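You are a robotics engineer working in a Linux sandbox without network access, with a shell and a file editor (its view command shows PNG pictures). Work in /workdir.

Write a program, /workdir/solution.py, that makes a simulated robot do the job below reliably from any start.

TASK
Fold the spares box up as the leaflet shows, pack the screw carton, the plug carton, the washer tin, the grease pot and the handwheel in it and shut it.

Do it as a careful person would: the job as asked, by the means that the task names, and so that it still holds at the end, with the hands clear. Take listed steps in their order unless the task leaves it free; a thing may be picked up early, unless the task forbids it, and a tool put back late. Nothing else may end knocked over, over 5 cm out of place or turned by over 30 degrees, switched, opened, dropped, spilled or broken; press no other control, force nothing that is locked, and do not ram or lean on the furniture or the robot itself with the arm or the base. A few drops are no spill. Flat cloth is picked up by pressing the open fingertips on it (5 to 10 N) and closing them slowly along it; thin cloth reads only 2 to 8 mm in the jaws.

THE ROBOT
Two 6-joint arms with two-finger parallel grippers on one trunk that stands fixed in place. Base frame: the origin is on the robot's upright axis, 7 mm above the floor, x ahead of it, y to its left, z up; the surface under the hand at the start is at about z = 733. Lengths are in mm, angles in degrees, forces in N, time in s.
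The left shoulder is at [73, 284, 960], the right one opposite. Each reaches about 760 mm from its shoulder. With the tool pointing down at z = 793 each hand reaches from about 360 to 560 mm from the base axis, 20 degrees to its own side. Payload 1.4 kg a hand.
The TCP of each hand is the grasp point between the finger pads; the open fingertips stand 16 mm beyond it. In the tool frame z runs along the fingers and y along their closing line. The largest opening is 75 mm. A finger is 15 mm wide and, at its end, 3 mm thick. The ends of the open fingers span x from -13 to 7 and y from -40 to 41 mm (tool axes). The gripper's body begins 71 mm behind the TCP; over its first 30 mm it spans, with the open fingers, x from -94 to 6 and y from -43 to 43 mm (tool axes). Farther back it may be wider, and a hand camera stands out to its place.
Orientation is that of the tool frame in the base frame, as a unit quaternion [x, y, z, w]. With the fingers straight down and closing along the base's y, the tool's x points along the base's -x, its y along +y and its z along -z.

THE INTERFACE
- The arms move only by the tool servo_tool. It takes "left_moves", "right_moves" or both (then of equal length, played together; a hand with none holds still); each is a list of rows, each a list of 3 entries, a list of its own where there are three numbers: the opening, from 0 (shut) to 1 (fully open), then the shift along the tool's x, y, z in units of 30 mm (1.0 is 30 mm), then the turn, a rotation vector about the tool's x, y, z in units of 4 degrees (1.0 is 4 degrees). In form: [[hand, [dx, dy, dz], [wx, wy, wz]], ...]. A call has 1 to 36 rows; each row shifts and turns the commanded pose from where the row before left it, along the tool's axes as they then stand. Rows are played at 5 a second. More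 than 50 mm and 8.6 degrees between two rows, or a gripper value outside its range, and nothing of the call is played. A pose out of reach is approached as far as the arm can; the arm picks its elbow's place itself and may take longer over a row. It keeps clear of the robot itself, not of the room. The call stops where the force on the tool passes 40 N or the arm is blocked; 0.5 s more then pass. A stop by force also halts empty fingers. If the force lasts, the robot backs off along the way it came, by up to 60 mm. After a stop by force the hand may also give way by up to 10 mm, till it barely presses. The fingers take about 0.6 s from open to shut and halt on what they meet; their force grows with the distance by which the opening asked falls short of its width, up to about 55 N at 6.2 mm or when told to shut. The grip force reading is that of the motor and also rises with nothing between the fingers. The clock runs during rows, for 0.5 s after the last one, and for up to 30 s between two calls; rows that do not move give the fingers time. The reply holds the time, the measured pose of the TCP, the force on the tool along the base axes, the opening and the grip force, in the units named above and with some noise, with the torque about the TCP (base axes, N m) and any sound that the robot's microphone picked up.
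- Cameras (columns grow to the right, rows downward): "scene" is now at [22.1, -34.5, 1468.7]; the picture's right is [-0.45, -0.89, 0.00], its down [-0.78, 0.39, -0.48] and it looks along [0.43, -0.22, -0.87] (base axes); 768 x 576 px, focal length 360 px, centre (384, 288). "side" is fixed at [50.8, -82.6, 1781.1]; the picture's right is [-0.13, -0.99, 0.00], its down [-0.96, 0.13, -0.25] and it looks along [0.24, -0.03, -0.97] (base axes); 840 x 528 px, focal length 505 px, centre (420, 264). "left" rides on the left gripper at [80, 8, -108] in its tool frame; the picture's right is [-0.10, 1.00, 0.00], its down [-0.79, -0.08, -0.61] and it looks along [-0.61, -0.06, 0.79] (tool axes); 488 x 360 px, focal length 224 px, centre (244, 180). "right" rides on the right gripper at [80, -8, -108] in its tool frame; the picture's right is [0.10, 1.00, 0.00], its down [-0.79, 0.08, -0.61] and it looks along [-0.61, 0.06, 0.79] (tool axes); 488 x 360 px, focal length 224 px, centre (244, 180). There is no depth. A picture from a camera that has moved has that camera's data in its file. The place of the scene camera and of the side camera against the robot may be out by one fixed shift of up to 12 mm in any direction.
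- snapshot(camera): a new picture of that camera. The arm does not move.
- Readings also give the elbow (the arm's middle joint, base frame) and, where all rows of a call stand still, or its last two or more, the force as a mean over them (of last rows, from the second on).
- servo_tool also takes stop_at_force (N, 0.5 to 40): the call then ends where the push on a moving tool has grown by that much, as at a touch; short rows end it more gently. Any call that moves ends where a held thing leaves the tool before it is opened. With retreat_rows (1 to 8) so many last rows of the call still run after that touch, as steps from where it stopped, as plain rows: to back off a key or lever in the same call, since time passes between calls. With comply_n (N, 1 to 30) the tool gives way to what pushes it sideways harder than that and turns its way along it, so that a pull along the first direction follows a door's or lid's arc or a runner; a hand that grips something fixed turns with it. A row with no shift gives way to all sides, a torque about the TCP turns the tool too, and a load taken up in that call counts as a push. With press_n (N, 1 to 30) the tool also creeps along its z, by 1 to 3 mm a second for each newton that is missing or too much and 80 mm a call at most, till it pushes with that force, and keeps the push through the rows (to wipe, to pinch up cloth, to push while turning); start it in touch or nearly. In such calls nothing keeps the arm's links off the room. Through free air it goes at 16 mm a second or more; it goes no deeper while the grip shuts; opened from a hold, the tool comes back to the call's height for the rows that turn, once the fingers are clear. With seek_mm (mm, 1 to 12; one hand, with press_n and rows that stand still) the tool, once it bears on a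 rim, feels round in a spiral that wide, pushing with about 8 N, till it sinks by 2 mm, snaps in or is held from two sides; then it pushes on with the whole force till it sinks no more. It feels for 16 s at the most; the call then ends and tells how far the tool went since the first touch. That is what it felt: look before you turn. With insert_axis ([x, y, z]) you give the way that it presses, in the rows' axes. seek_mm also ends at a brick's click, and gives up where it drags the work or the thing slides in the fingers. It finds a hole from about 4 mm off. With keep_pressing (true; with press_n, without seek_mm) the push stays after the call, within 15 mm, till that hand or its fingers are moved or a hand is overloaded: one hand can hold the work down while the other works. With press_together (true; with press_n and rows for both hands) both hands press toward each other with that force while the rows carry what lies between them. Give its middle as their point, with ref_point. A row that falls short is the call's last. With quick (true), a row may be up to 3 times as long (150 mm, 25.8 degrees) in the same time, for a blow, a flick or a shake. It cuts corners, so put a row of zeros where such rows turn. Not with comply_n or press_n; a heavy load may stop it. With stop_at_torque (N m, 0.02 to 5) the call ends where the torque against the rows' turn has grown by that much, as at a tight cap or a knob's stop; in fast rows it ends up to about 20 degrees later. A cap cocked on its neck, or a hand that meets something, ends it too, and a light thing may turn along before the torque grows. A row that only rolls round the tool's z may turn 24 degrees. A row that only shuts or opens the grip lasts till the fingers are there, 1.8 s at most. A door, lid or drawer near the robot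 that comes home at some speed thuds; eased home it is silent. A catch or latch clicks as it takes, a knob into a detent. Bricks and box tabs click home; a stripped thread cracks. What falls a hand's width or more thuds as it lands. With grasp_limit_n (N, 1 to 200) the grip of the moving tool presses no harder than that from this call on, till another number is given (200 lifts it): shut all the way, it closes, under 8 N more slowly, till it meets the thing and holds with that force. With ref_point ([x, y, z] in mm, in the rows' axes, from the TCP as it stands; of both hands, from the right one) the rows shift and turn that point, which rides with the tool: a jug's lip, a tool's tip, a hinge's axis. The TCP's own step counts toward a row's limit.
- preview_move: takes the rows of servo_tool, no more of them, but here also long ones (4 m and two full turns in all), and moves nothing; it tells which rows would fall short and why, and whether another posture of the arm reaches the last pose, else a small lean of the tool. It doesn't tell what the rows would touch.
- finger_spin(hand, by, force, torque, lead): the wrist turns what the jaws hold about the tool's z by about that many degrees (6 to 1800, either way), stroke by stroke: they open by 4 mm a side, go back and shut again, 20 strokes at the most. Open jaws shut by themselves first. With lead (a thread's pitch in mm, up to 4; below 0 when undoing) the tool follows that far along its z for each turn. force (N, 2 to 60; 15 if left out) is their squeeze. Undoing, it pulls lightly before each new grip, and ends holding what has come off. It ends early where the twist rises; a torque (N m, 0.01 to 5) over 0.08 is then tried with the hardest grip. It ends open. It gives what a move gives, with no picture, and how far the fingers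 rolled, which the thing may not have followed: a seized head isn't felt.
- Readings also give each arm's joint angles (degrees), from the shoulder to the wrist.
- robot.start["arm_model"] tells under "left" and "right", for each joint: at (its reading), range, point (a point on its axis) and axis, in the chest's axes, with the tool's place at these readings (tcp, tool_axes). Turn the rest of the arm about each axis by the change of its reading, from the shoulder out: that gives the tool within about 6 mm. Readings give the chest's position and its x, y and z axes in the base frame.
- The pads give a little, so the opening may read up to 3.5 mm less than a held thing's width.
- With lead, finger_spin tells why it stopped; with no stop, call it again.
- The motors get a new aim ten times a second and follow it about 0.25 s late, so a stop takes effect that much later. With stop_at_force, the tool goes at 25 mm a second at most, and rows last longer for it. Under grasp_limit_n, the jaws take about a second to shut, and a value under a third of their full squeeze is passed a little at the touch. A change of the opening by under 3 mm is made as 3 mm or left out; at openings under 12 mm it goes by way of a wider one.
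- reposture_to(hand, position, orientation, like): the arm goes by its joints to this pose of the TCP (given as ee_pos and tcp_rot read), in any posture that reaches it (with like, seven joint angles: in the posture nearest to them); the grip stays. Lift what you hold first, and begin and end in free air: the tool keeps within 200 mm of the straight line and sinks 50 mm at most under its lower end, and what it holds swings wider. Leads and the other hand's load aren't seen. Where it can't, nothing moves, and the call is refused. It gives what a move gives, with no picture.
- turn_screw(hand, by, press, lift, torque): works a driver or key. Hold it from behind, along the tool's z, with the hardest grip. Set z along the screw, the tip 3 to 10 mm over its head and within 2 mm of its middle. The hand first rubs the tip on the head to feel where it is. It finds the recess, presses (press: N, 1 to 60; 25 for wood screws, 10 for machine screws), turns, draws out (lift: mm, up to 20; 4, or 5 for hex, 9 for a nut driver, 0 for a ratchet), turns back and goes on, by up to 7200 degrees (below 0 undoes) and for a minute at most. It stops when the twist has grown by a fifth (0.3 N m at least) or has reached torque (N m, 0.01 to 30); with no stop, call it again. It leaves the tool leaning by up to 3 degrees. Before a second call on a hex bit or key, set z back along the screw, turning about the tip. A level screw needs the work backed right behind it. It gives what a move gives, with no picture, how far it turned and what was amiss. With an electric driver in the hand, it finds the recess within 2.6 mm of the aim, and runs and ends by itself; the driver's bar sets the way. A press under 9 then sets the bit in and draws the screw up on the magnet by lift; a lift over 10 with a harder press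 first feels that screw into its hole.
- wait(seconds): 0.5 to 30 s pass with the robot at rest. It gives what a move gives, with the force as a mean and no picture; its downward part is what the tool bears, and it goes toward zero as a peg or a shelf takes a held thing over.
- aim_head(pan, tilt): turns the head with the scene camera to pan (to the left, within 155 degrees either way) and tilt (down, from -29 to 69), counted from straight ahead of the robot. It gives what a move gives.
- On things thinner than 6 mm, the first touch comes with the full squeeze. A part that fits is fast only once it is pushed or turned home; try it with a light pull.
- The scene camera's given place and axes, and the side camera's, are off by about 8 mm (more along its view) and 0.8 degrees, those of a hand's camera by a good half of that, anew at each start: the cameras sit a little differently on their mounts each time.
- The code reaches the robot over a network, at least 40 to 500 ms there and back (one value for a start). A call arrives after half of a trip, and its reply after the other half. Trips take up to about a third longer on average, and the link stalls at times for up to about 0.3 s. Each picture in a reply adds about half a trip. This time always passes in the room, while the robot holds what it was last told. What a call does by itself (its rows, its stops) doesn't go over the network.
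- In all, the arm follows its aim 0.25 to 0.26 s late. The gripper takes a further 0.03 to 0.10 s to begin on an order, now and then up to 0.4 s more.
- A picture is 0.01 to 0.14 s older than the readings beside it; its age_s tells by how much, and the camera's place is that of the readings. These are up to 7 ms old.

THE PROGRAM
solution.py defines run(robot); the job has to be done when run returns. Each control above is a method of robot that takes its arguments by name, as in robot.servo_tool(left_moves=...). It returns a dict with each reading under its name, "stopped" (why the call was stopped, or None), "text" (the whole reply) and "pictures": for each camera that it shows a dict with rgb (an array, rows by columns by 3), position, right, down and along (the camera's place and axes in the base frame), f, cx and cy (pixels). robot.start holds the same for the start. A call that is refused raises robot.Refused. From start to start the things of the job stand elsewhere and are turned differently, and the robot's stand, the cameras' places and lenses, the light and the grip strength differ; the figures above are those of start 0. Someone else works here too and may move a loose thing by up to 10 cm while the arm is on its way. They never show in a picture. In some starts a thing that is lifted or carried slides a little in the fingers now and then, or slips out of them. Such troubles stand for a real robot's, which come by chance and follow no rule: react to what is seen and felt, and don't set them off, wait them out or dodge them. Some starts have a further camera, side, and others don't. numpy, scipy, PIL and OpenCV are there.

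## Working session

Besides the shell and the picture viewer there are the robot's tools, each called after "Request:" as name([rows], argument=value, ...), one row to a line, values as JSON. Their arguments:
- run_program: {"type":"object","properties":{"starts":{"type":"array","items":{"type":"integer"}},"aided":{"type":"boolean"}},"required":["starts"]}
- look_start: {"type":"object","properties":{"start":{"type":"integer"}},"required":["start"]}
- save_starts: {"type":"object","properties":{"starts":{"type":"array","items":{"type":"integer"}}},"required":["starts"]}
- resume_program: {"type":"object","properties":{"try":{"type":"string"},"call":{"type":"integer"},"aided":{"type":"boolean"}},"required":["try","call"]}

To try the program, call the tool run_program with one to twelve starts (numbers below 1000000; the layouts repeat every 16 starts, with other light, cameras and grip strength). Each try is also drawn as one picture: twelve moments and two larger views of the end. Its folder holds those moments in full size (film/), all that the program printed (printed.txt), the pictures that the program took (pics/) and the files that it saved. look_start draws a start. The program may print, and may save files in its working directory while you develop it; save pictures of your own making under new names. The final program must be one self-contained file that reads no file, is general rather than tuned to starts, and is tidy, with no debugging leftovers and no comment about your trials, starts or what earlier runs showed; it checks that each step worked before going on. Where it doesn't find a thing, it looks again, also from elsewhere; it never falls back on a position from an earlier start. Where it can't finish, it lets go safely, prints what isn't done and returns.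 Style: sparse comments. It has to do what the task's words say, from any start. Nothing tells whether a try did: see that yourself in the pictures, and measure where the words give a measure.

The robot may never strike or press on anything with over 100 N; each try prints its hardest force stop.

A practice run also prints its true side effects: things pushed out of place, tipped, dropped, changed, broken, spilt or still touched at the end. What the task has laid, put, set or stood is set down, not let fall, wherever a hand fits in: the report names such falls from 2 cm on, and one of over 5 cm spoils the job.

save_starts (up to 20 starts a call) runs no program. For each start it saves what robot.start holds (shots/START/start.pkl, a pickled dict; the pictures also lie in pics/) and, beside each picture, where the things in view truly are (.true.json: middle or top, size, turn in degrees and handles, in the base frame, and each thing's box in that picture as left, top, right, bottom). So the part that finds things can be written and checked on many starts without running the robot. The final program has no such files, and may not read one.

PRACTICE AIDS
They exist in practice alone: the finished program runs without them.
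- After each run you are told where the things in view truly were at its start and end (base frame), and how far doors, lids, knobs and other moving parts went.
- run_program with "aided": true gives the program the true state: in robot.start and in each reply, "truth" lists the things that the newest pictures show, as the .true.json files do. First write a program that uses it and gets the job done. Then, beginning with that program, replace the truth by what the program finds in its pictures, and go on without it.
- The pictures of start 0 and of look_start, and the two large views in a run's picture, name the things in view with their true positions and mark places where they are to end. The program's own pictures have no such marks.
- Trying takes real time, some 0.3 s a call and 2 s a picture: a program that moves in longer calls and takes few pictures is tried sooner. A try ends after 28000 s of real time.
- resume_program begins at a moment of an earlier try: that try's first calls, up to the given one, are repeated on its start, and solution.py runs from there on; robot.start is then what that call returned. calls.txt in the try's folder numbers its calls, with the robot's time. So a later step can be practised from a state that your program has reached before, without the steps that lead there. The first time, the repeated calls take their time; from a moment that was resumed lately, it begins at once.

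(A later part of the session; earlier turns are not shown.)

```bash
cd /workdir/runs; for n in 0 4 7 15; do echo "== $n"; cut -c1-700 121_start$n/log.txt; done
```

```text
== 0
#0 
109s <rs@54> place -48->-47 350,-10,-4 plan-48 r (0, 1, 30) -60,50 slip 9 [ 85.9   2.2 -19.4] FAILED the finger slipped off the card g 0/-1/-1,0/2/1,0/-1/-1  => [-1.  1.] 0 rs0/-1 
210s <rs@85> place -56->-51 370,170,-5 slid l 60 60 slid l 20 23 slid l 5 12 plan-43 l (0, 1, -20) -60,-50 slip 11 [ 80.6   8.6 -19.4] FAILED the finger slipped off the card g 0/1/0,0/1/0,0/-0/-1  => [-2.  1.] 1 rs0/-1 
400s <rs@147> place -51->-41 400,210,1 slid l 17 17 slid l 5 6 plan-39 l (50, 1, -20) -60,-0 slip 12 [ 76.4  11.  -23. ] FAILED the finger slipped off the card g 0/2/1,0/2/2,0/-3/-2  => [-1.  1.] 0 rs0/-2 
542s <rs@199> place -47->-47 400,210,2 plan-47 l (50, 1, -9) -60,0 slip 13 [ 83.7   6.6 -28.4] FAILED the finger slipped off the card ['row 1 (row 1: the arm would meet the other arm; short by 13.0 mm and 0.0 degrees)'] DRIFT right [ 0.3  1.9  1.3 -3.4  0.8 -0.4] g 0/-1/-1,0/0/0,0/-1/-1  => [-2.  1.] 0 rs0/-1 
661s <rs@228> place -52->-52 400,210,2 plan-52 l (50, 1, -20) -60,-0 slip 13 [ 77.    9.4 -23. ] FAILED the finger slipped off the card g 0/-2/-2,0/2/2,0/-3/-1  => [-2.  2.] 1 rs0/-1 
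781s <rs@259> place -64->-54 360,-20,3 slid l 59 59 slid l 17 22 slid l 4 16 plan-51 l (0, -1, -30) -60,-50 slip 11 [ 92.2   3.6 -23.3] FAILED the finger slipped off the card g 0/1/-0,0/2/2,0/-2/-1  => [-1.  1.] 0 rs0/-1 
1005s <rs@321> place -60->-54 350,70,-2 slid l 24 24 slid l 9 9 plan-52 r (0, 1, 30) -60,50 slip 14 [ 89.   -5.7 -25.5] FAILED the finger slipped off the card g 0/1/1,0/0/0,0/-1/-1  => [-1.  2.] 0 rs0/-1 <err@373> ERR Failed('the right side could not be folded: the finger slipped off the card') ['job:2157', 'fold_sides:1735', 'fold:1730'] 
== 4
#0 
103s <rs@49> plan-35 l (-50, -1, 20) -60,-50 slip 13 [ 53.  -16.3 -29.8] FAILED the finger slipped off the card g 0/1/0,0/0/0,0/-1/-1  => [-2. -1.] 0 rs0/-1 
172s <rs@79> place -53->-25 300,80,50 slid r 13 13 plan-28 l (-50, -1, -9) -60,-50 slip 9 [ 59.  -11.2 -23.4] FAILED the finger slipped off the card g 0/0/0,0/1/1,0/-1/-1  => [-1.  0.] 0 rs0/-1 
260s <rs@120> plan-40 l (-50, -1, -20) -60,-50 slip 10 [ 58.5  -7.  -18.4] FAILED the finger slipped off the card g 0/0/1,0/-0/-0,0/-1/-1  => [-1. -0.] 0 rs0/-1 
319s <rs@149> plan-44 l (-50, -1, 9) -60,-50 slip 8 [ 53.6 -11.  -22.1] FAILED the finger slipped off the card g 0/0/0,0/0/0,0/-1/-1  => [-1.  0.] 0 rs0/-1 
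394s <rs@179> plan-45 l (-50, -1, -30) -60,-50 slip 10 [ 55.6  -2.1 -15. ] FAILED the finger slipped off the card g 0/0/0,0/2/2,0/-1/-1  => [-1.  1.] 0 rs0/-1 
462s <rs@208> place -52->-36 320,50,50 slid r 15 15 slid r 4 6 plan-36 l (-50, -1, 9) -60,-50 slip 9 [ 63.3  -9.  -27.5] FAILED the finger slipped off the card g 0/0/-0,0/2/1,0/-1/-1  => [-2.  0.] 0 rs0/-1 
603s <rs@259> plan-39 l (-50, -1, -9) -60,-50 slip 10 [ 59.4  -4.2 -23. ] FAILED the finger slipped off the card g 0/0/0,0/-0/-1,0/-1/-0  => [-2.  1.] 0 rs0/-0 <err@288> ERR Failed('the right side could not be folded: the finger slipped off the card') ['job:2157', 'fold_sides:1735', 'fold:1730'] 
== 7
#0 
99s <ls@49> plan-27 r (50, 1, -20) 60,-50 peak48,1N g 0/-3/-3,0/0/-0,16/10/10  slip 0 [ 38.8  -2.8 -14.7] FAILED the finger slipped off the card g 0/4/4,1/1/1,42/37/38  => [ 8. -2.] 1 ls42/38 lbe0/4 
215s <ls@96> place -53->-29 370,170,43 slid l 14 14 plan-28 r (50, 1, -9) 60,-50 peak144,14N g 0/-32/-32,-32/-33/-33,92/92/91  g -34/-29/-32,-32/-32/-32,92/92/92  => [ 6. -3.] 0 ls92/92 
334s <rs@160> place -125->-37 340,140,62 slid r 4 4 plan-47 l (0, -1, -20) -60,-50 slip 14 [ 50.9 -11.2 -21.4] FAILED the finger slipped off the card g 0/2/2,0/0/-0,0/1/1  => [ 8. -2.] 1 rs0/1 
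445s <rs@202> place -47->-48 340,120,67 plan-47 l (0, -1, 20) -60,-0 slip 8 [ 46.8 -15.9 -21.8] FAILED the finger slipped off the card g 0/1/1,0/-0/0,0/2/1  => [ 6. -2.] 1 rs0/1 
564s <rs@233> place -50->-48 340,120,37 plan-50 l (-50, -1, -30) -60,-50 slip 17 [ 54.7  -5.8 -20.9] FAILED the finger slipped off the card g 0/3/2,0/4/4,0/0/1  => [ 7. -1.] 1 rs0/1 rfe0/4 
683s <rs@265> place -54->-50 340,120,37 plan-54 l (-50, -1, 20) 0,-0 slip 13 [ 53.7 -14.3 -30.6] FAILED the finger slipped off the card g 0/3/3,0/1/1,0/0/0  => [ 7. -2.] 1 rs0/0 
803s <rs@297> place -65->-50 340,120,36 slid r 3 3 plan-48 l (0, -1, -30) -0,-50 slip 16 [ 82.4 -24.2 -21.1] FAILED the finger slipped off the card g 0/1/0,0/2/1,0/0/0  => [ 6. -2.] 0 rs0/0 
940s <rs@339> place -55->-44 340,140,57 slid r 6 6 place -63->-51 320,140,77 slid l 11 11 plan-62 l (0, -1, 20) -60,0 slip 15 [ 47.3 -14.9 -26. ] FAILED the finger slipped off the card g 1/0/0,0/-1/-0,0/1/1  => [ 7. -2.] 1 rs0/1 
1127s <rs@393> place -65->-55 340,120,55 slid r 5 5 plan-58 l (-50, -1, -30) -60,-50 slip 17 [ 64.  -11.3 -21.2] FAILED the finger slipped off the card g 1/2/1,0/2/1,0/0/1  => [ 6. -2.] 0 rs0/1 <err@435> ERR Failed('the right side could not be folded: the finger slipped off the card') ['job:2157', 'fold_sides:1735', 'fold:1730'] 
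== 15
#0 
97s <rs@49> plan-36 l (-50, -1, -30) -60,-50 slip 17 [ 68.1 -14.5 -17.9] FAILED the finger slipped off the card g 0/-0/-1,0/5/5,0/-1/-0  => [-5. -5.] 0 rs0/-0 rbe0/5 
168s <rs@79> place -50->-32 320,90,39 slid r 8 8 plan-35 l (-50, -1, 9) -60,-50 slip 29 [ 20.6  -3.9 -18.9] FAILED the finger slipped off the card g 0/0/0,0/3/3,9/9/10  => [-5. -5.] 0 rs9/10 
277s <rs@125> plan-34 l (-50, -1, -30) -60,-50 peak48,1N g 0/1/1,0/4/4,22/20/19  peak151,6N g -3/-3/-3,-3/-4/-3,82/82/83  peak156,8N g -5/-7/-6,-5/-7/-6,84/85/85  peak162,10N g -8/-8/-8,-8/-10/-10,85/87/87  peak162,10N g -8/-9/-8,-8/-10/-10,85/86/86  g -8/-9/-9,-8/-8/-8,85/85/86  => [-5. -6.] 0 rs85/86 
540s <ls@256> place -150->-48 360,100,61 aside plug carton lookr 2 held lift 2.0 slid l 3 3 plan-26 r (50, 1, -9) 60,-50 slip 14 [ 73.4 -16.8 -75.9] FAILED the finger slipped off the card g 0/-2/-2,0/1/1,0/1/1  => [-5. -5.] 0 ls0/1 
706s <ls@313> plan-36 r (0, 1, -9) 60,0 slip 13 [ 79.3 -15.6 -85. ] FAILED the finger slipped off the card g 0/-3/-3,0/0/0,0/5/4  => [-6. -6.] 0 ls0/4 
781s <ls@343> plan-39 r (50, 1, -20) 60,-50 slip 15 [ 59.7 -10.4 -52.2] FAILED the finger slipped off the card g 0/-3/-3,0/2/1,0/0/0  => [-5. -5.] 0 ls0/0 
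859s <ls@373> place -46->-43 340,100,69 plan-46 r (50, 1, -30) 60,-50 slip 16 [ 51.4  -5.9 -46.9] FAILED the finger slipped off the card g 0/2/1,0/2/1,0/0/1  => [-6. -5.] 0 ls0/1 
963s <ls@405> place -51->-46 340,100,69 slid l 4 4 plan-49 r (50, 1, -20) 60,-50 slip 16 [ 60.4 -10.6 -55.9] FAILED the finger slipped off the card g 0/-1/-1,0/3/3,0/-2/-2  => [-5. -5.] 0 ls0/-2 
1091s <ls@447> place -57->-51 340,100,48 slid l 4 4 plan-49 r (50, 1, -20) 60,-50 slip 14 [ 70.  -12.8 -73. ] FAILED the finger slipped off the card g 0/1/1,0/1/1,0/-1/-0  => [-5. -5.] 0 ls0/-0 
1221s <ls@489> place -58->-47 380,100,58 slid l 3 3 plan-51 r (0, -1, 30) 60,-0 slip 18 [ 64.5   8.5 -68.7] FAILED the finger slipped off the card g 0/3/2,0/0/0,0/0/1  => [-5. -5.] 0 ls0/1 <err@532> ERR Failed('the left side could not be folded: the finger slipped off the card') ['job:2157', 'fold_sides:1735', 'fold:1730'] 
```

```bash
cd /workdir/runs; for n in 3 8 14 1 6; do echo "== $n"; cut -c1-420 121_start$n/log.txt; done
```

```text
== 3
#0 
102s <rs@50> plan-35 l (0, -1, -20) -60,-0 slip 12 [ 57.5 -17.7 -15.5] FAILED the finger slipped off the card g 0/-1/-1,0/1/-0,0/-1/0  => [ 4. -2.] 0 rs0/0 
160s <rs@75> place -45->-19 320,150,67 slid l 22 22 slid l 9 14 plan-19 l (0, -1, 9) -60,-0 slip 11 [ 39.8 -10.2 -17.3] FAILED the finger slipped off the card g 0/0/-0,0/0/0,0/0/0  => [ 4. -1.] 1 rs0/0 
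267s <rs@126> plan-23 l (-50, -1, 9) -60,-50 slip 11 [ 47.   -7.7 -19.3] FAILED the finger slipped off the card g 0/1/0,0/-0/-0,0/-0/-0  => [ 4. -2.] 1 rs0/-0 
334s <rs@155> plan-27 l (-50, -1, -30) -60,-50 slip 12 [ 51.7  -3.3 -14.1] FAILED the finger slipped off the card g 0/2/2,0/2/2,0/-3/-2  => [ 3. -1.] 1 rs0/-2 
402s <rs@184> plan-33 l (-50, -1, 9) -60,-50 peak48,1N g 0/1/1,0/-1/-1,19/17/17  peak149,9N g -11/-11/-11,0/-10/-10,85/85/86  peak150,8N g -15/-14/-14,0/-13/-13,87/86/88  g -15/-16/-16,-15/-13/-13,87/87/88  => [ 4. -1.] -1 rs87/88 
608s <ls@268> place -150->-43 380,160,72 slid l 2 2 plan-52 r (50, -1, 20) 60,-50 peak51,1N g -0/1/1,0/3/3,17/13/12  peak152,11N g -33/-35/-35,-33/-30/-30,89/90/90  g -33/-29/-30,-33/-32/-32,89/88/89  => [ 3. -2.] 0 ls89/89 lfe-33/-30 #1 
818s <lfe@350> plan-37 r (-5, 1, 20) 55,55 peak163,0N g 82/84/84  => [ 4. -2.] 0 lfe82/84 #2 
899s <rfe@391> place -150->-25 360,180,32 slid l 4 4 plan-21 l (-5, -1, -10) -55,-165 peak159,1N g 78/99/99  => [ 3. -3.] -1 rfe78/99 #3 
1011s <lbe@443> place -150->-43 400,160,62 slid l 6 6 plan-41 r (-5, 1, 0) 55,116 peak161,0N g 82/79/79  => [ 4. -3.] 0 lbe82/79 #4 
1138s <rbe@495> plan-31 l (-5, -1, -30) -55,-55 peak162,2N g 82/83/83  => [ 3. -2.] 0 rfe78/99 rbe82/83 #5 
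1220s <wt@535> place -150->-25 340,200,32 slid l 2 2 plan-17 r (0, 1, 20) -25,50 DRIFT right [ 0.2 -2.   3.2 -1.3  0.6 -0. ] peak99,-4N slip 0 [ -8.9  10.3 -35.6] FAILED the finger slipped off the card g 18/19/19,-0/8/8,-0/-7/-7  => [ 3. -4.] 0 wt-0/8 iw-0/-7 ls86/90 rs83/89 rfe78/99 
1354s <wt@590> plan-26 r (-20, 1, 20) 0,50 peak99,-1N peak62,-1N g 52/51/51,24/21/21,2/7/7  => [ 2. -3.] 0 wt24/21 iw2/7 ls83/90 rs81/88 rfe80/99 #6 
1448s <wt@631> plan-19 r (-20, 1, 20) -25,50 plan-4 l (0, -1, -10)  plan-5 l (0, 1, 0)  plan-19 r (-20, 1, 20) -25,50 5.6 6.4 7.3 7.8 2.5 2.8 3.1 3.9 2.2 2.5 2.8 3.1 2.5 2.8 3.1 3.1 g 50/52/53,20/20/20,1/-1/-1  => [ 3. -4.] 0 wt20/20 iw1/-1 ls70/90 lfe72/90 rs70/89 
1650s <wt@712> plan-19 r (-20, 1, 20) -25,50 plan-4 l (0, -1, -10)  plan-5 l (0, 1, 0)  LOST 0 0.006 FAILED the box has moved g 50/53/54,19/19/19,1/-2/-2  => [ 2. -4.] 0 fw50/54 wt19/19 iw1/-2 ls70/90 lfe72/90 rs61/90 
1694s <wt@734> plan-22 r (-20, 1, 20) 0,50 plan-5 l (0, -1, -10)  plan-10 r (50, -1, -10)  plan-22 r (-20, 1, 20) -0,50 5.3 6.2 7.3 7.8 2.5 2.8 5.6 19.9 2.5 2.8 3.1 3.4 2.5 2.8 3.1 17.4 [804 LEAFLET 2] g 49/30/31,18/44/45,0/2/2  => [ 2. -2.] 0 fw49/31 wt18/45 iw0/2 ls71/86 lfe84/90 rs61/88 
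1911s <wt@812> plan-23 r (-20, 1, 20) -0,50 plan-4 l (0, -1, -10)  plan-9 l (50, 1, 10)  plan-23 r (-20, 1, 20) 0,50 5.9 6.4 7.3 7.8 7.6 8.4 10.4 23.5 2.2 2.5 2.8 3.1 2.2 2.5 2.8 3.1 g 50/50/51,17/19/19,0/-2/-2  => [ 2. -2.] 0 wt17/19 iw0/-2 ls71/90 lfe78/90 rs61/87 
2105s <wt@886> plan-23 r (-20, 1, 20) 0,50 plan-4 l (0, -1, -10)  plan-5 l (0, 1, 0)  plan-23 r (-20, 1, 20) -0,50 [929 STOP stopped in row 2 (left hand): the force on the tool passed its limit a] [] FAILED the arms were stopped: stopped in row 2 (left hand): the force on the tool passed its limit at 40 N (the readings are from after the stop); the commanded pose is now the measured one DRIFT right [ 0.4  0.5 -0.7 -2
== 8
#0 
103s <ls@49> place -inf->-78 390,90,49 aside screw carton lookr 1 held lift 4.0 aside washer tin lookr 2 held lift 1.0 aside grease pot unseen lookr 78 lookr 0 held lift 5.0 slid l 24 24 slid l 4 4 plan-18 r (0, 1, -20) 60,-0 peak51,2N g 0/-4/-4,0/0/-0,22/19/20  peak146,9N g -9/-10/-9,-9/-10/-10,84/88/89  g -9/-9/-9,-9/-10/-10,84/84/84 UNSURE 161 [ 0.   0.  98.8] g -9/-8/-8,-9/-9/-9,84/84/84  => [-1. -2.] 0 ls84/84 
439s <ls@196> plan-36 r (50, 1, -9) 60,-50 peak148,6N g -9/-12/-12,-10/-12/-12,86/90/90  g -10/-11/-10,-10/-11/-11,86/87/85  => [-1. -1.] 0 ls86/85 
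535s <rs@239> place -150->-44 360,80,69 slid l 12 12 plan-39 l (50, -1, 9) -60,50 peak49,1N g 0/4/4,0/2/2,21/20/20  peak147,11N g -12/-11/-12,-12/-12/-12,85/84/85  peak150,9N g -19/-18/-19,-19/-17/-18,88/87/88  g -19/-21/-21,-19/-19/-19,88/88/89  => [-1. -1.] 0 rs88/89 #1 
775s <lfe@336> place -150->-21 360,140,57 slid l 1 1 plan-19 r (-5, 1, 0) 55,55 peak158,1N g 81/82/82  => [-1. -1.] -1 ls86/90 lfe81/82 #2 
914s <rfe@403> place -150->-25 360,80,56 slid l 3 3 plan-24 l (-5, -1, -10) -55,-165 slip 87 [19.4  0.7  5. ] FAILED the finger slipped off the card g 9/7/8  => [-3. -2.] -1 rfe9/8 
1019s <rfe@452> plan-22 l (-15, -1, -10) -55,-165 peak161,0N g 81/80/80  => [-2. -1.] -1 rfe81/80 #3 
1095s <lbe@492> place -150->-58 400,120,62 slid l 1 1 plan-55 l (-5, 1, 0) -55,-165 peak159,1N g 82/81/81  => [-2. -0.] 0 ls86/90 lbe82/81 #4 
1239s <rbe@544> plan-41 l (-5, -1, -30) -55,-55 peak161,1N g 80/78/78  => [-2.  0.] 0 rbe80/78 #5 
1319s <wt@584> place -150->-34 320,120,52 slid l 3 3 plan-34 r (-20, 1, 30) 25,50 slip 11 [ 37.6   2.5 -12.3] FAILED the finger slipped off the card g 0/1/1,0/-2/-2,0/0/-0  => [-1. -1.] 0 wt0/-2 iw0/-0 
1439s <wt@625> plan-41 r (-20, 1, 30) 25,0 slip 20 [ 38.2  -0.9 -19.1] FAILED the finger slipped off the card g 0/-1/-1,-0/4/4,0/2/1  => [-2. -0.] 0 wt-0/4 iw0/1 
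1510s <wt@656> plan-44 r (0, 1, 20) 55,50 peak98,-1N peak62,3N GLOST [34, 34, 43, 45, 35, 43, 49, 34, 36] g 59/46/46,1/10/10,2/5/5  => [-11.  -1.] -1 fw59/46 wt1/10 iw2/5 ls69/86 rs71/89 rfe84/81 #6 
1622s <wt@706> plan-44 r (-20, 1, 20) 55,50 plan-4 l (0, -1, -10)  plan-6 l (0, 1, 0)  plan-44 r (-20, 1, 20) 55,50 [765 STOP stopped in row 1 (right hand): the held thing left the tool; the comma] [767 STOP stopped in row 3 (right hand): the held thing left the tool; the comma] 27.6 27.6 28.8 29.6 30.4 30.8 32.0 32.8 19.6 20.0 21.2 21.6 19.6 20.4 21.6 22.0 DRIFT right [ 0.6  0.5 -1.   0.1  0.4 -0.3] DRIFT left [ 1.3
1847s <wt@809> plan-31 l (0, 1, 0) 55,50 plan-4 l (0, -1, -10)  plan-14 r (50, -1, -20)  plan-27 l (0, 1, 0) 55,50 FAILED the inner wall does not go down ['row 5 (row 5: the arm would meet the other arm; short by 5.0 mm and 0.0 degrees)'] DRIFT right [ 0.7  0.3  0.5 -1.2  0.2 -0.1] g 61/56/58,97/49/51,-2/3/2  => [-4.  2.] 0 wt97/51 iw-2/2 ls86/90 lfe101/90 rfe102/90 
1968s <wt@873> plan-35 l (20, 1, 0) -55,-0 plan-7 l (50, -1, -10)  plan-9 r (50, -1, -10)  plan-35 l (20, 1, 0) -55,-0 FAILED the inner wall does not go down g 61/59/61,97/47/47,2/2/4  => [-4.  1.] 0 wt97/47 iw2/4 lfe101/90 rfe102/90 
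2094s <wt@937> plan-44 r (0, 1, 10) 0,50 plan-7 l (50, -1, -10)  plan-10 r (50, -1, -10)  plan-43 r (0, 1, 10) 0,50 DRIFT right [ 0.1 -2.4  4.  -2.1  0.5  0.9] FAILED the inner wall does not go down g 61/59/60,97/53/53,3/0/-0  => [-4.  1.] -1 wt97/53 iw3/-0 lfe101/90 rfe102/90 
2235s <wt@1004> place -45->-28 340,60,40 slid l 3 3 plan-26 r (20, 1, 0) 25,50 plan-8 l (50, -1, -10)  plan-10 r (50, -1, -10)  plan-26 r (20, 1, 0) 25,50 FAILED the inner wall does not go down g 61/63/63,97/95/95,3/9/8  => [-3. -0.] 0 wt97/95 iw3/8 lfe101/90 rfe102/90 
2401s <wt@1080> plan-34 r (20, 1, 10) 25,50 plan-6 l (0, -1, -10)  plan-12 l (0, 1, 10)  plan-34 r (20, 1, 0) 25,50 0.0 0.0 0.0 0.0 3.6 4.0 3.6 3.6 0.0 0.0 0.0 0.0 0.0 0.0 0.0 0.0 g 22/41/42,90/103/103,2/14/14  => [-2. -2.] 0 fw22/42 wt90/103 iw2/14 ls83/89 lfe101/90 
2549s <wt@1151> place -51->-42 340,100,70 slid l 7 7 plan-38 l (20, 1, 10) -25,50 plan-4 l (0, -1, -10)  plan-5 r (0, 1, 0)  plan-37 l (0, 1, 10) -25,50 <err@1184> ERR Refused('-0.10567260840053298 is not a number from 0 to 1') ['job:2157', 'fold:1718', 'lock_front:1676', '__enter__:141', 'working:1334', 'approach:1314', 'travel:606', 'go:597', 'play:421', 'call:2047', 'call:68', '_answer:54'] 
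== 14
#0 
108s <rs@50> plan-34 l (-50, -1, -30) -60,-50 slip 16 [ 85.1 -15.  -21.6] FAILED the finger slipped off the card g 0/0/0,0/-1/-1,0/-0/-0  => [-1. -3.] -1 rs0/-0 
182s <rs@82> plan-35 l (-50, -1, -9) -60,-50 slip 15 [ 79.8 -13.5 -35. ] FAILED the finger slipped off the card g 0/1/0,0/2/1,0/-1/-1  => [-1. -3.] -1 rs0/-1 
254s <rs@112> plan-39 l (0, -1, 9) -60,-0 slip 15 [ 64.9 -12.4 -37. ] FAILED the finger slipped off the card g 0/1/0,0/1/0,0/0/0  => [-2. -4.] -1 rs0/0 
315s <rs@142> place -47->-40 310,20,29 slid r 32 32 slid r 6 10 plan-41 l (-50, -1, -30) -60,-50 peak43,4N [190 STOP stopped in row 10 (right hand): the force on the tool passed its limit] [] FAILED the arms were stopped: stopped in row 10 (right hand): the force on the tool passed its limit at 40 N (the readings are from after the stop); the commanded pose is now the measured one DRIFT left [-0.1  0.4 -1.1  0.2 -0.8
470s <rs@206> place -50->-46 350,30,26 plan-50 l (50, -1, -30) -60,0 peak51,3N g -0/-1/-2,0/4/4,21/20/20  peak149,9N g -10/-11/-10,0/-10/-9,84/88/87  peak148,8N g -11/-11/-11,0/-9/-9,86/88/89  g -11/-9/-10,-11/-11/-11,86/87/87  => [-2. -3.] 0 rs86/87 
685s <ls@292> place -150->-27 360,100,58 slid l 3 3 plan-24 r (0, 1, -20) 60,-0 slip 16 [ 67.  -15.9 -66.8] FAILED the finger slipped off the card g 0/4/4,0/3/3,0/-3/-2  => [-1. -2.] 0 ls0/-2 lbe0/4 
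813s <ls@334> plan-30 r (0, 1, -9) 60,0 peak47,1N g 0/7/7,0/1/1,16/10/11  slip 0 [ 41.3  -0.8 -32.5] FAILED the finger slipped off the card g 0/3/3,0/2/1,49/46/48  => [-0. -3.] -1 ls49/48 
919s <ls@380> plan-34 r (50, 1, -9) 60,-50 peak146,11N g 0/-12/-12,-12/-14/-15,85/91/91  g -12/-12/-12,-12/-13/-13,85/86/86  => [-1. -4.] -1 ls85/86 #1 
1015s <lfe@427> plan-18 r (-5, 1, 0) 55,-55 peak160,1N g 81/80/80  => [-2. -4.] 0 lfe81/80 #2 
1104s <rfe@468> place -150->-29 340,100,28 slid l 3 3 plan-27 l (-5, -1, -20) -55,-165 slip 57 [19.1 -2.4  0.7] FAILED the finger slipped off the card g 9/8/8  => [-3. -4.] 0 rfe9/8 
1201s <rfe@514> plan-24 l (-15, -1, -20) -55,-165 peak164,-0N g 80/80/80  => [-2. -4.] -1 rfe80/80 #3 
1278s <lbe@554> place -150->-49 420,100,43 slid l 4 4 plan-42 r (-5, 1, 0) 55,116 peak163,0N g 81/78/78  => [-2. -4.] 0 ls85/90 lbe81/78 #4 
1397s <rbe@606> place -150->-36 340,40,43 slid l 2 2 plan-33 l (-5, -1, -30) -55,-55 peak161,1N g 81/80/80  => [-3. -2.] -1 ls85/90 rbe81/80 #5 
1513s <wt@658> plan-28 r (20, 1, 9) 25,50 peak99,-4N slip 0 [-10.1   6.9 -30.8] FAILED the finger slipped off the card g 6/8/8,-1/-1/-1,-0/-3/-3  => [-3. -4.] -1 wt-1/-1 iw-0/-3 ls85/90 
1600s <wt@700> plan-29 r (20, 1, 9) -25,50 slip 60 [  5.1   0.8 -27. ] FAILED the finger slipped off the card g 36/37/37,1/-3/-3,1/3/3  => [-2. -5.] 0 wt1/-3 iw1/3 ls82/89 rs82/87 
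1665s <wt@732> plan-27 r (-20, 1, 30) 55,50 peak99,1N peak62,-1N g 53/54/53,24/21/22,2/1/2  => [-4. -2.] -1 wt24/22 iw2/2 ls79/89 rs80/86 #6 
1745s <wt@773> plan-16 r (20, 1, 10) 25,50 plan-4 l (0, -1, -10)  plan-5 r (0, 1, 0)  plan-16 r (20, 1, 10) 25,50 [819 STOP stopped in row 1 (right hand): the held thing left the tool; the comma] 41.1 41.9 45.1 46.2 43.2 43.8 45.0 45.8 44.5 44.8 45.3 46.2 44.3 44.6 45.0 45.4 DRIFT right [ 0.2  0.7 -1.   0.4  0.3  0.5] DRIFT left [ 0.7  2.7 -1.2  1.3  0.7 -0.2] g 53/44/46,30/97/96,66/15/15  => [-3. -3.] -1 fw53/46 wt3
1964s <wt@868> plan-29 r (20, 1, 10) 25,50 plan-4 l (0, -1, -10)  plan-7 l (0, 1, 0)  plan-28 r (20, 1, 10) 25,50 <err@887> ERR Refused('-0.002209784171272015 is not a number from 0 to 1') ['job:2157', 'fold:1718', 'lock_front:1676', '__enter__:141', 'working:1334', 'approach:1314', 'travel:606', 'go:597', 'play:421', 'call:2047', 'call:68', '_answer:54'] 
== 1
#0 
105s <ls@50> plan-24 r (50, 1, -20) 60,-50 peak48,2N g 0/1/1,0/-4/-4,20/17/18  peak147,9N g -10/-11/-10,0/-10/-10,85/86/86  peak150,8N g -13/-12/-12,0/-9/-9,87/87/86  peak153,10N g -19/-19/-19,0/-12/-12,89/88/88  g -19/-16/-17,-20/-19/-18,89/88/89  => [-1. -4.] 0 ls89/89 
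340s <rs@156> place -65->-66 360,60,59 plan-65 l (0, -1, -30) -0,-50 slip 24 [ 56.4  -6.4 -23.5] FAILED the finger slipped off the card DRIFT right [-0.1 -1.7  3.1 -1.1 -0.6  0.7] g 0/3/2,0/2/1,7/8/8  => [-2. -3.] -1 rs7/8 
464s <rs@190> place -69->-67 360,60,59 plan-69 l (0, -1, 9) -60,0 peak60,-4N [217 LEAFLET 6] g 0/2/2,0/-4/-4,8/38/38  peak161,-7N g 0/-4/-4,0/-4/-4,10/40/40  peak175,-8N g 0/-4/-4,0/-4/-4,10/39/39  g 0/-2/-2,0/-4/-4,10/48/49  => [-2. -4.] -1 rs10/49 rfe0/-4 
714s <rs@274> place -61->-75 340,100,69 plan-61 l (0, -1, -30) -0,-50 peak159,-8N g 0/1/-1,0/2/2,10/6/6  peak50,-1N g 0/-2/-2,0/-2/-2,25/28/29  peak167,14N g -44/-41/-42,-44/-44/-45,95/94/95  g -44/-42/-42,-44/-45/-45,95/93/95  => [-2. -4.] -1 rs95/95 #1 
995s <lfe@367> plan-20 r (-5, 1, 0) 55,55 peak161,0N g 82/73/73  => [-1. -3.] 0 lfe82/73 #2 
1075s <rfe@407> plan-33 l (-5, -1, -10) -55,-165 peak158,-0N [441 LEAFLET 3] g -4/-2/-2  => [-3. -4.] 0 lfe82/73 rs96/91 rfe-4/-2 
1167s <rfe@449> plan-22 l (-5, -1, -10) -55,-165 peak158,1N g -4/-2/-3  => [-2. -2.] 0 lfe82/73 rs96/92 rfe-4/-3 
1253s <rfe@492> plan-18 l (-5, -1, 0) -55,-165 peak160,1N DRIFT right [-0.5 -2.8  3.8 -1.1 -0.4  0.5] g 81/94/94  => [-1. -3.] 0 lfe82/73 rfe81/94 #3 
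1333s <lbe@533> place -150->-82 480,80,68 aside screw carton lookr 2 held lift 6.0 aside plug carton lookr 3 held lift 8.0 aside washer tin lookr 2 held draw 83.0 lookr 4 held lift 5.0 slid r 2 2 plan-25 r (-5, -1, 0) 55,116 peak160,1N g 85/81/81  => [-1. -4.] -1 lfe82/73 lbe85/81 #4 
1621s <rbe@639> plan-42 l (-5, -1, -30) -55,116 peak161,1N g 82/80/80  => [-1. -3.] -1 lfe82/73 lbe85/81 rfe81/93 rbe82/80 #5 
1712s <wt@680> place -150->-30 380,160,47 slid r 2 2 plan-25 r (-20, 1, 30) 25,50 peak98,-0N peak67,0N g 51/51/51,28/27/28,2/3/3  => [-1. -2.] -1 wt28/28 iw2/3 lfe84/73 lbe85/81 rs87/91 rfe85/94 #6 
1875s <wt@740> plan-37 r (-20, 1, 20) 55,50 plan-17 l (50, -1, 0)  plan-4 r (0, -1, -10)  plan-38 r (-20, 1, 20) 55,50 6.5 6.7 7.2 7.9 2.6 2.9 3.1 3.6 2.4 2.6 2.9 3.1 2.4 2.9 2.9 3.8 g 63/60/61,22/20/21,1/6/6  => [-3. -2.] -1 wt22/21 iw1/6 ls72/90 lfe86/90 lbe85/81 rs77/89 
2085s <wt@823> plan-34 r (-20, 1, 20) 55,50 plan-16 l (50, -1, 0)  plan-4 l (0, 1, 10)  plan-37 r (-20, 1, 20) 55,50 [868 STOP stopped in row 2 (right hand): the force on the tool passed its limit ] [] FAILED the arms were stopped: stopped in row 2 (right hand): the force on the tool passed its limit at 40 N (the readings are from after the stop); the commanded pose is now the measured one DRIFT right [ 0.7  1.  -1.7
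2208s <wt@886> plan-35 r (-20, 1, 20) 55,50 plan-29 l (50, -1, 0)  plan-4 r (0, -1, -10)  plan-36 r (-20, 1, 20) 55,50 FAILED the inner wall does not go down g 59/61/61,56/52/51,37/47/47  => [-2. -3.] 0 wt56/51 iw37/47 lbe85/81 rbe82/78 
2337s <wt@949> plan-44 r (-20, 1, 20) 55,50 plan-28 l (50, -1, 0)  plan-4 r (0, -1, -10)  plan-44 r (-20, 1, 20) 55,50 [990 STOP stopped in row 2 (right hand): the held thing left the tool; the comma] FAILED the inner wall does not go down DRIFT right [ 0.5  0.   0.3 -1.   0.4  0.4] DRIFT left [ 0.2  1.1 -0.2  0.8  0.7  0.4] g 59/61/61,56/54/53,37/46/46  => [-2. -3.] -1 wt56/53 iw37/46 lbe84/81 rbe82/78 
2477s <wt@1016> place -53->-31 340,180,87 slid r 10 10 plan-29 l (0, 1, 0) 0,50 plan-12 l (50, -1, -10)  plan-10 r (0, 1, 10)  plan-29 l (0, 1, 0) 0,50 39.6 39.8 40.8 42.0 39.1 39.6 40.1 40.8 35.0 35.3 35.5 35.5 36.5 37.2 38.4 39.4 ['row 7 (row 7: the arm would meet the other arm; short by 19.0 mm and 5.0 degrees)'] DRIFT left [-6.5 -1.6 -0.5  0.9 -1.3 -1.6] g 59/44/45,27/69/69,80/7/8  => [-3. -2.] 0 fw59/45 wt27/69 
2734s <wt@1107> plan-23 l (20, -1, 0) -25,50 plan-12 l (50, -1, -10)  plan-6 r (0, 1, 10)  DRIFT right [-0.4 -2.3  3.6 -1.1 -0.6 -0.7] plan-23 l (-20, 1, 0) -0,50 [1151 STOP stopped in row 2 (left hand): the arm was blocked (hand on something o] [] FAILED the arms were stopped: stopped in row 2 (left hand): the arm was blocked (hand on something outside); the commanded pose is now the measured one DRIFT left [-0.4  2
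2850s <wt@1169> plan-24 l (20, -1, 0) -25,50 plan-12 l (50, -1, -10)  plan-7 r (0, 1, 10)  plan-24 l (20, -1, 0) -25,50 FAILED the inner wall does not go down g 58/37/39,37/84/86,80/5/8  => [-4. -2.] -1 fw58/39 wt37/86 iw80/8 lbe84/81 rbe82/77 <err@1227> ERR Failed('the inner wall could not be folded: the inner wall does not go down') ['job:2157', 'fold:1730'] 
== 6
#0 
106s <rs@50> plan-29 l (-50, -1, 9) -60,-50 slip 17 [ 56.   -4.4 -28.9] FAILED the finger slipped off the card g 0/2/2,0/0/0,2/2/2  => [1. 2.] 0 rs2/2 
175s <rs@80> plan-33 l (-50, -1, -30) -60,-50 peak47,2N g 0/1/1,0/1/2,22/20/21  peak149,9N g -14/-12/-12,-14/-15/-15,86/85/86  peak152,8N g -23/-21/-21,-23/-23/-23,89/88/90  g -23/-21/-21,-23/-24/-24,89/89/90  => [-0.  2.] 0 rs89/90 
376s <ls@164> place -150->-39 360,80,51 slid l 2 2 plan-38 r (50, 1, -20) 60,-50 peak47,2N g 0/1/0,0/4/4,14/10/10  slip 0 [ 13.3  -3.7 -20.1] FAILED the finger slipped off the card g 0/-1/-1,0/4/4,41/30/33  => [2. 2.] 0 ls41/33 lbe0/4 
549s <ls@221> place -50->-50 380,80,61 plan-50 r (50, 1, -9) 60,-50 peak145,14N g -14/-17/-17,0/-12/-11,87/86/86  peak150,9N g -22/-25/-24,0/-20/-20,89/89/89  g -22/-20/-21,-21/-20/-20,89/89/90  => [0. 2.] 0 ls89/90 #1 
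756s <lfe@291> plan-21 r (-5, 1, -10) 55,55 peak157,1N g 80/82/82  => [0. 2.] 0 lfe80/82 #2 
838s <rfe@331> plan-34 l (-5, -1, -20) -55,-165 peak160,0N g 79/80/80  => [-0.  2.] 0 rfe79/80 #3 
923s <lbe@371> place -150->-52 420,80,61 slid l 4 4 plan-50 r (-5, 1, -10) 55,116 slip 0 [28.7  0.4 11.5] FAILED the finger slipped off the card g -11/-10/-11  => [-0.  2.] 0 lbe-11/-11 
1063s <lbe@418> place -60->-45 420,80,51 slid r 2 2 plan-53 r (-5, 1, 0) 55,116 peak158,1N g 84/80/80  => [0. 1.] 0 lbe84/80 #4 
1209s <rbe@470> place -150->-52 340,60,61 slid l 5 5 plan-47 l (-5, -1, 0) -55,-165 peak161,0N g 85/85/85  => [-1.  3.] 0 rbe85/85 #5 
1347s <wt@522> plan-36 r (-20, 1, 30) 25,50 slip 12 [ 37.8  -3.4 -12.6] FAILED the finger slipped off the card g -0/2/1,0/12/12,0/4/4  => [-2.  3.] 0 wt0/12 iw0/4 #6 
1413s <wt@551> plan-39 r (-20, 1, 20) 25,50 plan-4 l (0, -1, -10)  plan-5 l (0, 1, 0)  plan-38 r (-20, 1, 20) 25,50 0.0 0.0 0.0 0.0 0.0 0.0 0.0 0.0 0.0 0.0 0.0 0.0 0.0 0.0 0.0 0.0 g 6/11/11,44/28/28,-1/4/4  => [-1.  2.] 0 fw6/11 wt44/28 iw-1/4 lfe80/90 rfe79/90 
1574s <wt@629> plan-34 r (-20, 1, 20) 25,50 plan-4 l (0, -1, -10)  plan-5 r (0, 1, 0)  plan-34 r (-20, 1, 20) 25,50 0.0 0.0 0.0 0.0 0.0 0.0 0.0 0.0 0.0 0.0 0.0 0.0 0.0 0.0 0.0 0.0 g 6/13/13,45/22/22,0/6/6  => [-2.  4.] 0 fw6/13 wt45/22 iw0/6 lfe80/90 rfe79/90 
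1738s <wt@708> plan-35 r (-20, 1, 20) 25,50 plan-4 l (0, -1, -10)  plan-5 r (0, 1, 0)  plan-33 r (-20, 1, 20) 25,50 0.0 0.0 0.0 0.0 0.0 0.0 0.0 0.0 0.0 0.0 0.0 0.0 0.0 0.0 0.0 0.0 g 6/12/12,45/28/29,0/7/7  => [-1.  3.] -1 fw6/12 wt45/29 iw0/7 lfe80/90 rfe79/90 
1915s <wt@791> plan-33 r (-20, 1, 20) 25,50 plan-4 l (0, -1, -10)  plan-5 r (0, 1, 0)  plan-32 r (-20, 1, 20) 25,50 0.0 0.0 0.0 0.0 0.0 0.0 0.0 0.0 0.0 0.0 0.0 0.0 0.0 0.0 0.0 0.0 g 6/12/12,46/36/36,-0/4/4  => [-1.  3.] 0 fw6/12 wt46/36 iw-0/4 lfe80/90 rfe79/90 
2075s <wt@868> plan-31 r (0, 1, 20) 25,50 plan-4 l (0, -1, -10)  plan-5 r (0, 1, 0)  plan-32 r (-20, 1, 20) 25,50 0.0 0.0 0.0 0.0 0.0 0.0 0.0 0.0 0.0 0.0 0.0 0.0 0.0 0.0 0.0 0.0 g 6/12/12,41/28/28,-0/8/7  => [-0.  3.] 0 fw6/12 wt41/28 iw-0/7 lfe80/90 rfe79/90 
2234s <wt@944> plan-31 r (-20, 1, 20) 25,50 plan-4 l (0, -1, -10)  plan-5 r (0, 1, 0)  plan-32 r (-20, 1, 20) 25,50 0.0 0.0 0.0 0.0 0.0 0.0 0.0 0.0 0.0 0.0 0.0 0.0 0.0 0.0 0.0 0.0 g 7/12/12,48/32/33,1/8/8  => [-1.  3.] 0 fw7/12 wt48/33 iw1/8 lfe80/90 rfe79/90 
2394s <wt@1021> plan-31 r (-20, 1, 20) 25,50 plan-4 l (0, -1, -10)  plan-5 r (0, 1, 0)  plan-31 r (20, 1, 20) -55,50 0.0 0.0 0.0 0.0 0.0 0.0 0.0 0.0 0.0 0.0 0.0 0.0 0.0 0.0 0.0 0.0 g 8/10/11,44/34/35,0/8/7  => [-0.  3.] 0 wt44/35 iw0/7 lfe80/90 lbe83/80 rfe79/90 <err@1095> ERR Failed('the inner wall could not be folded: it springs back') ['job:2157', 'fold:1730'] 
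```

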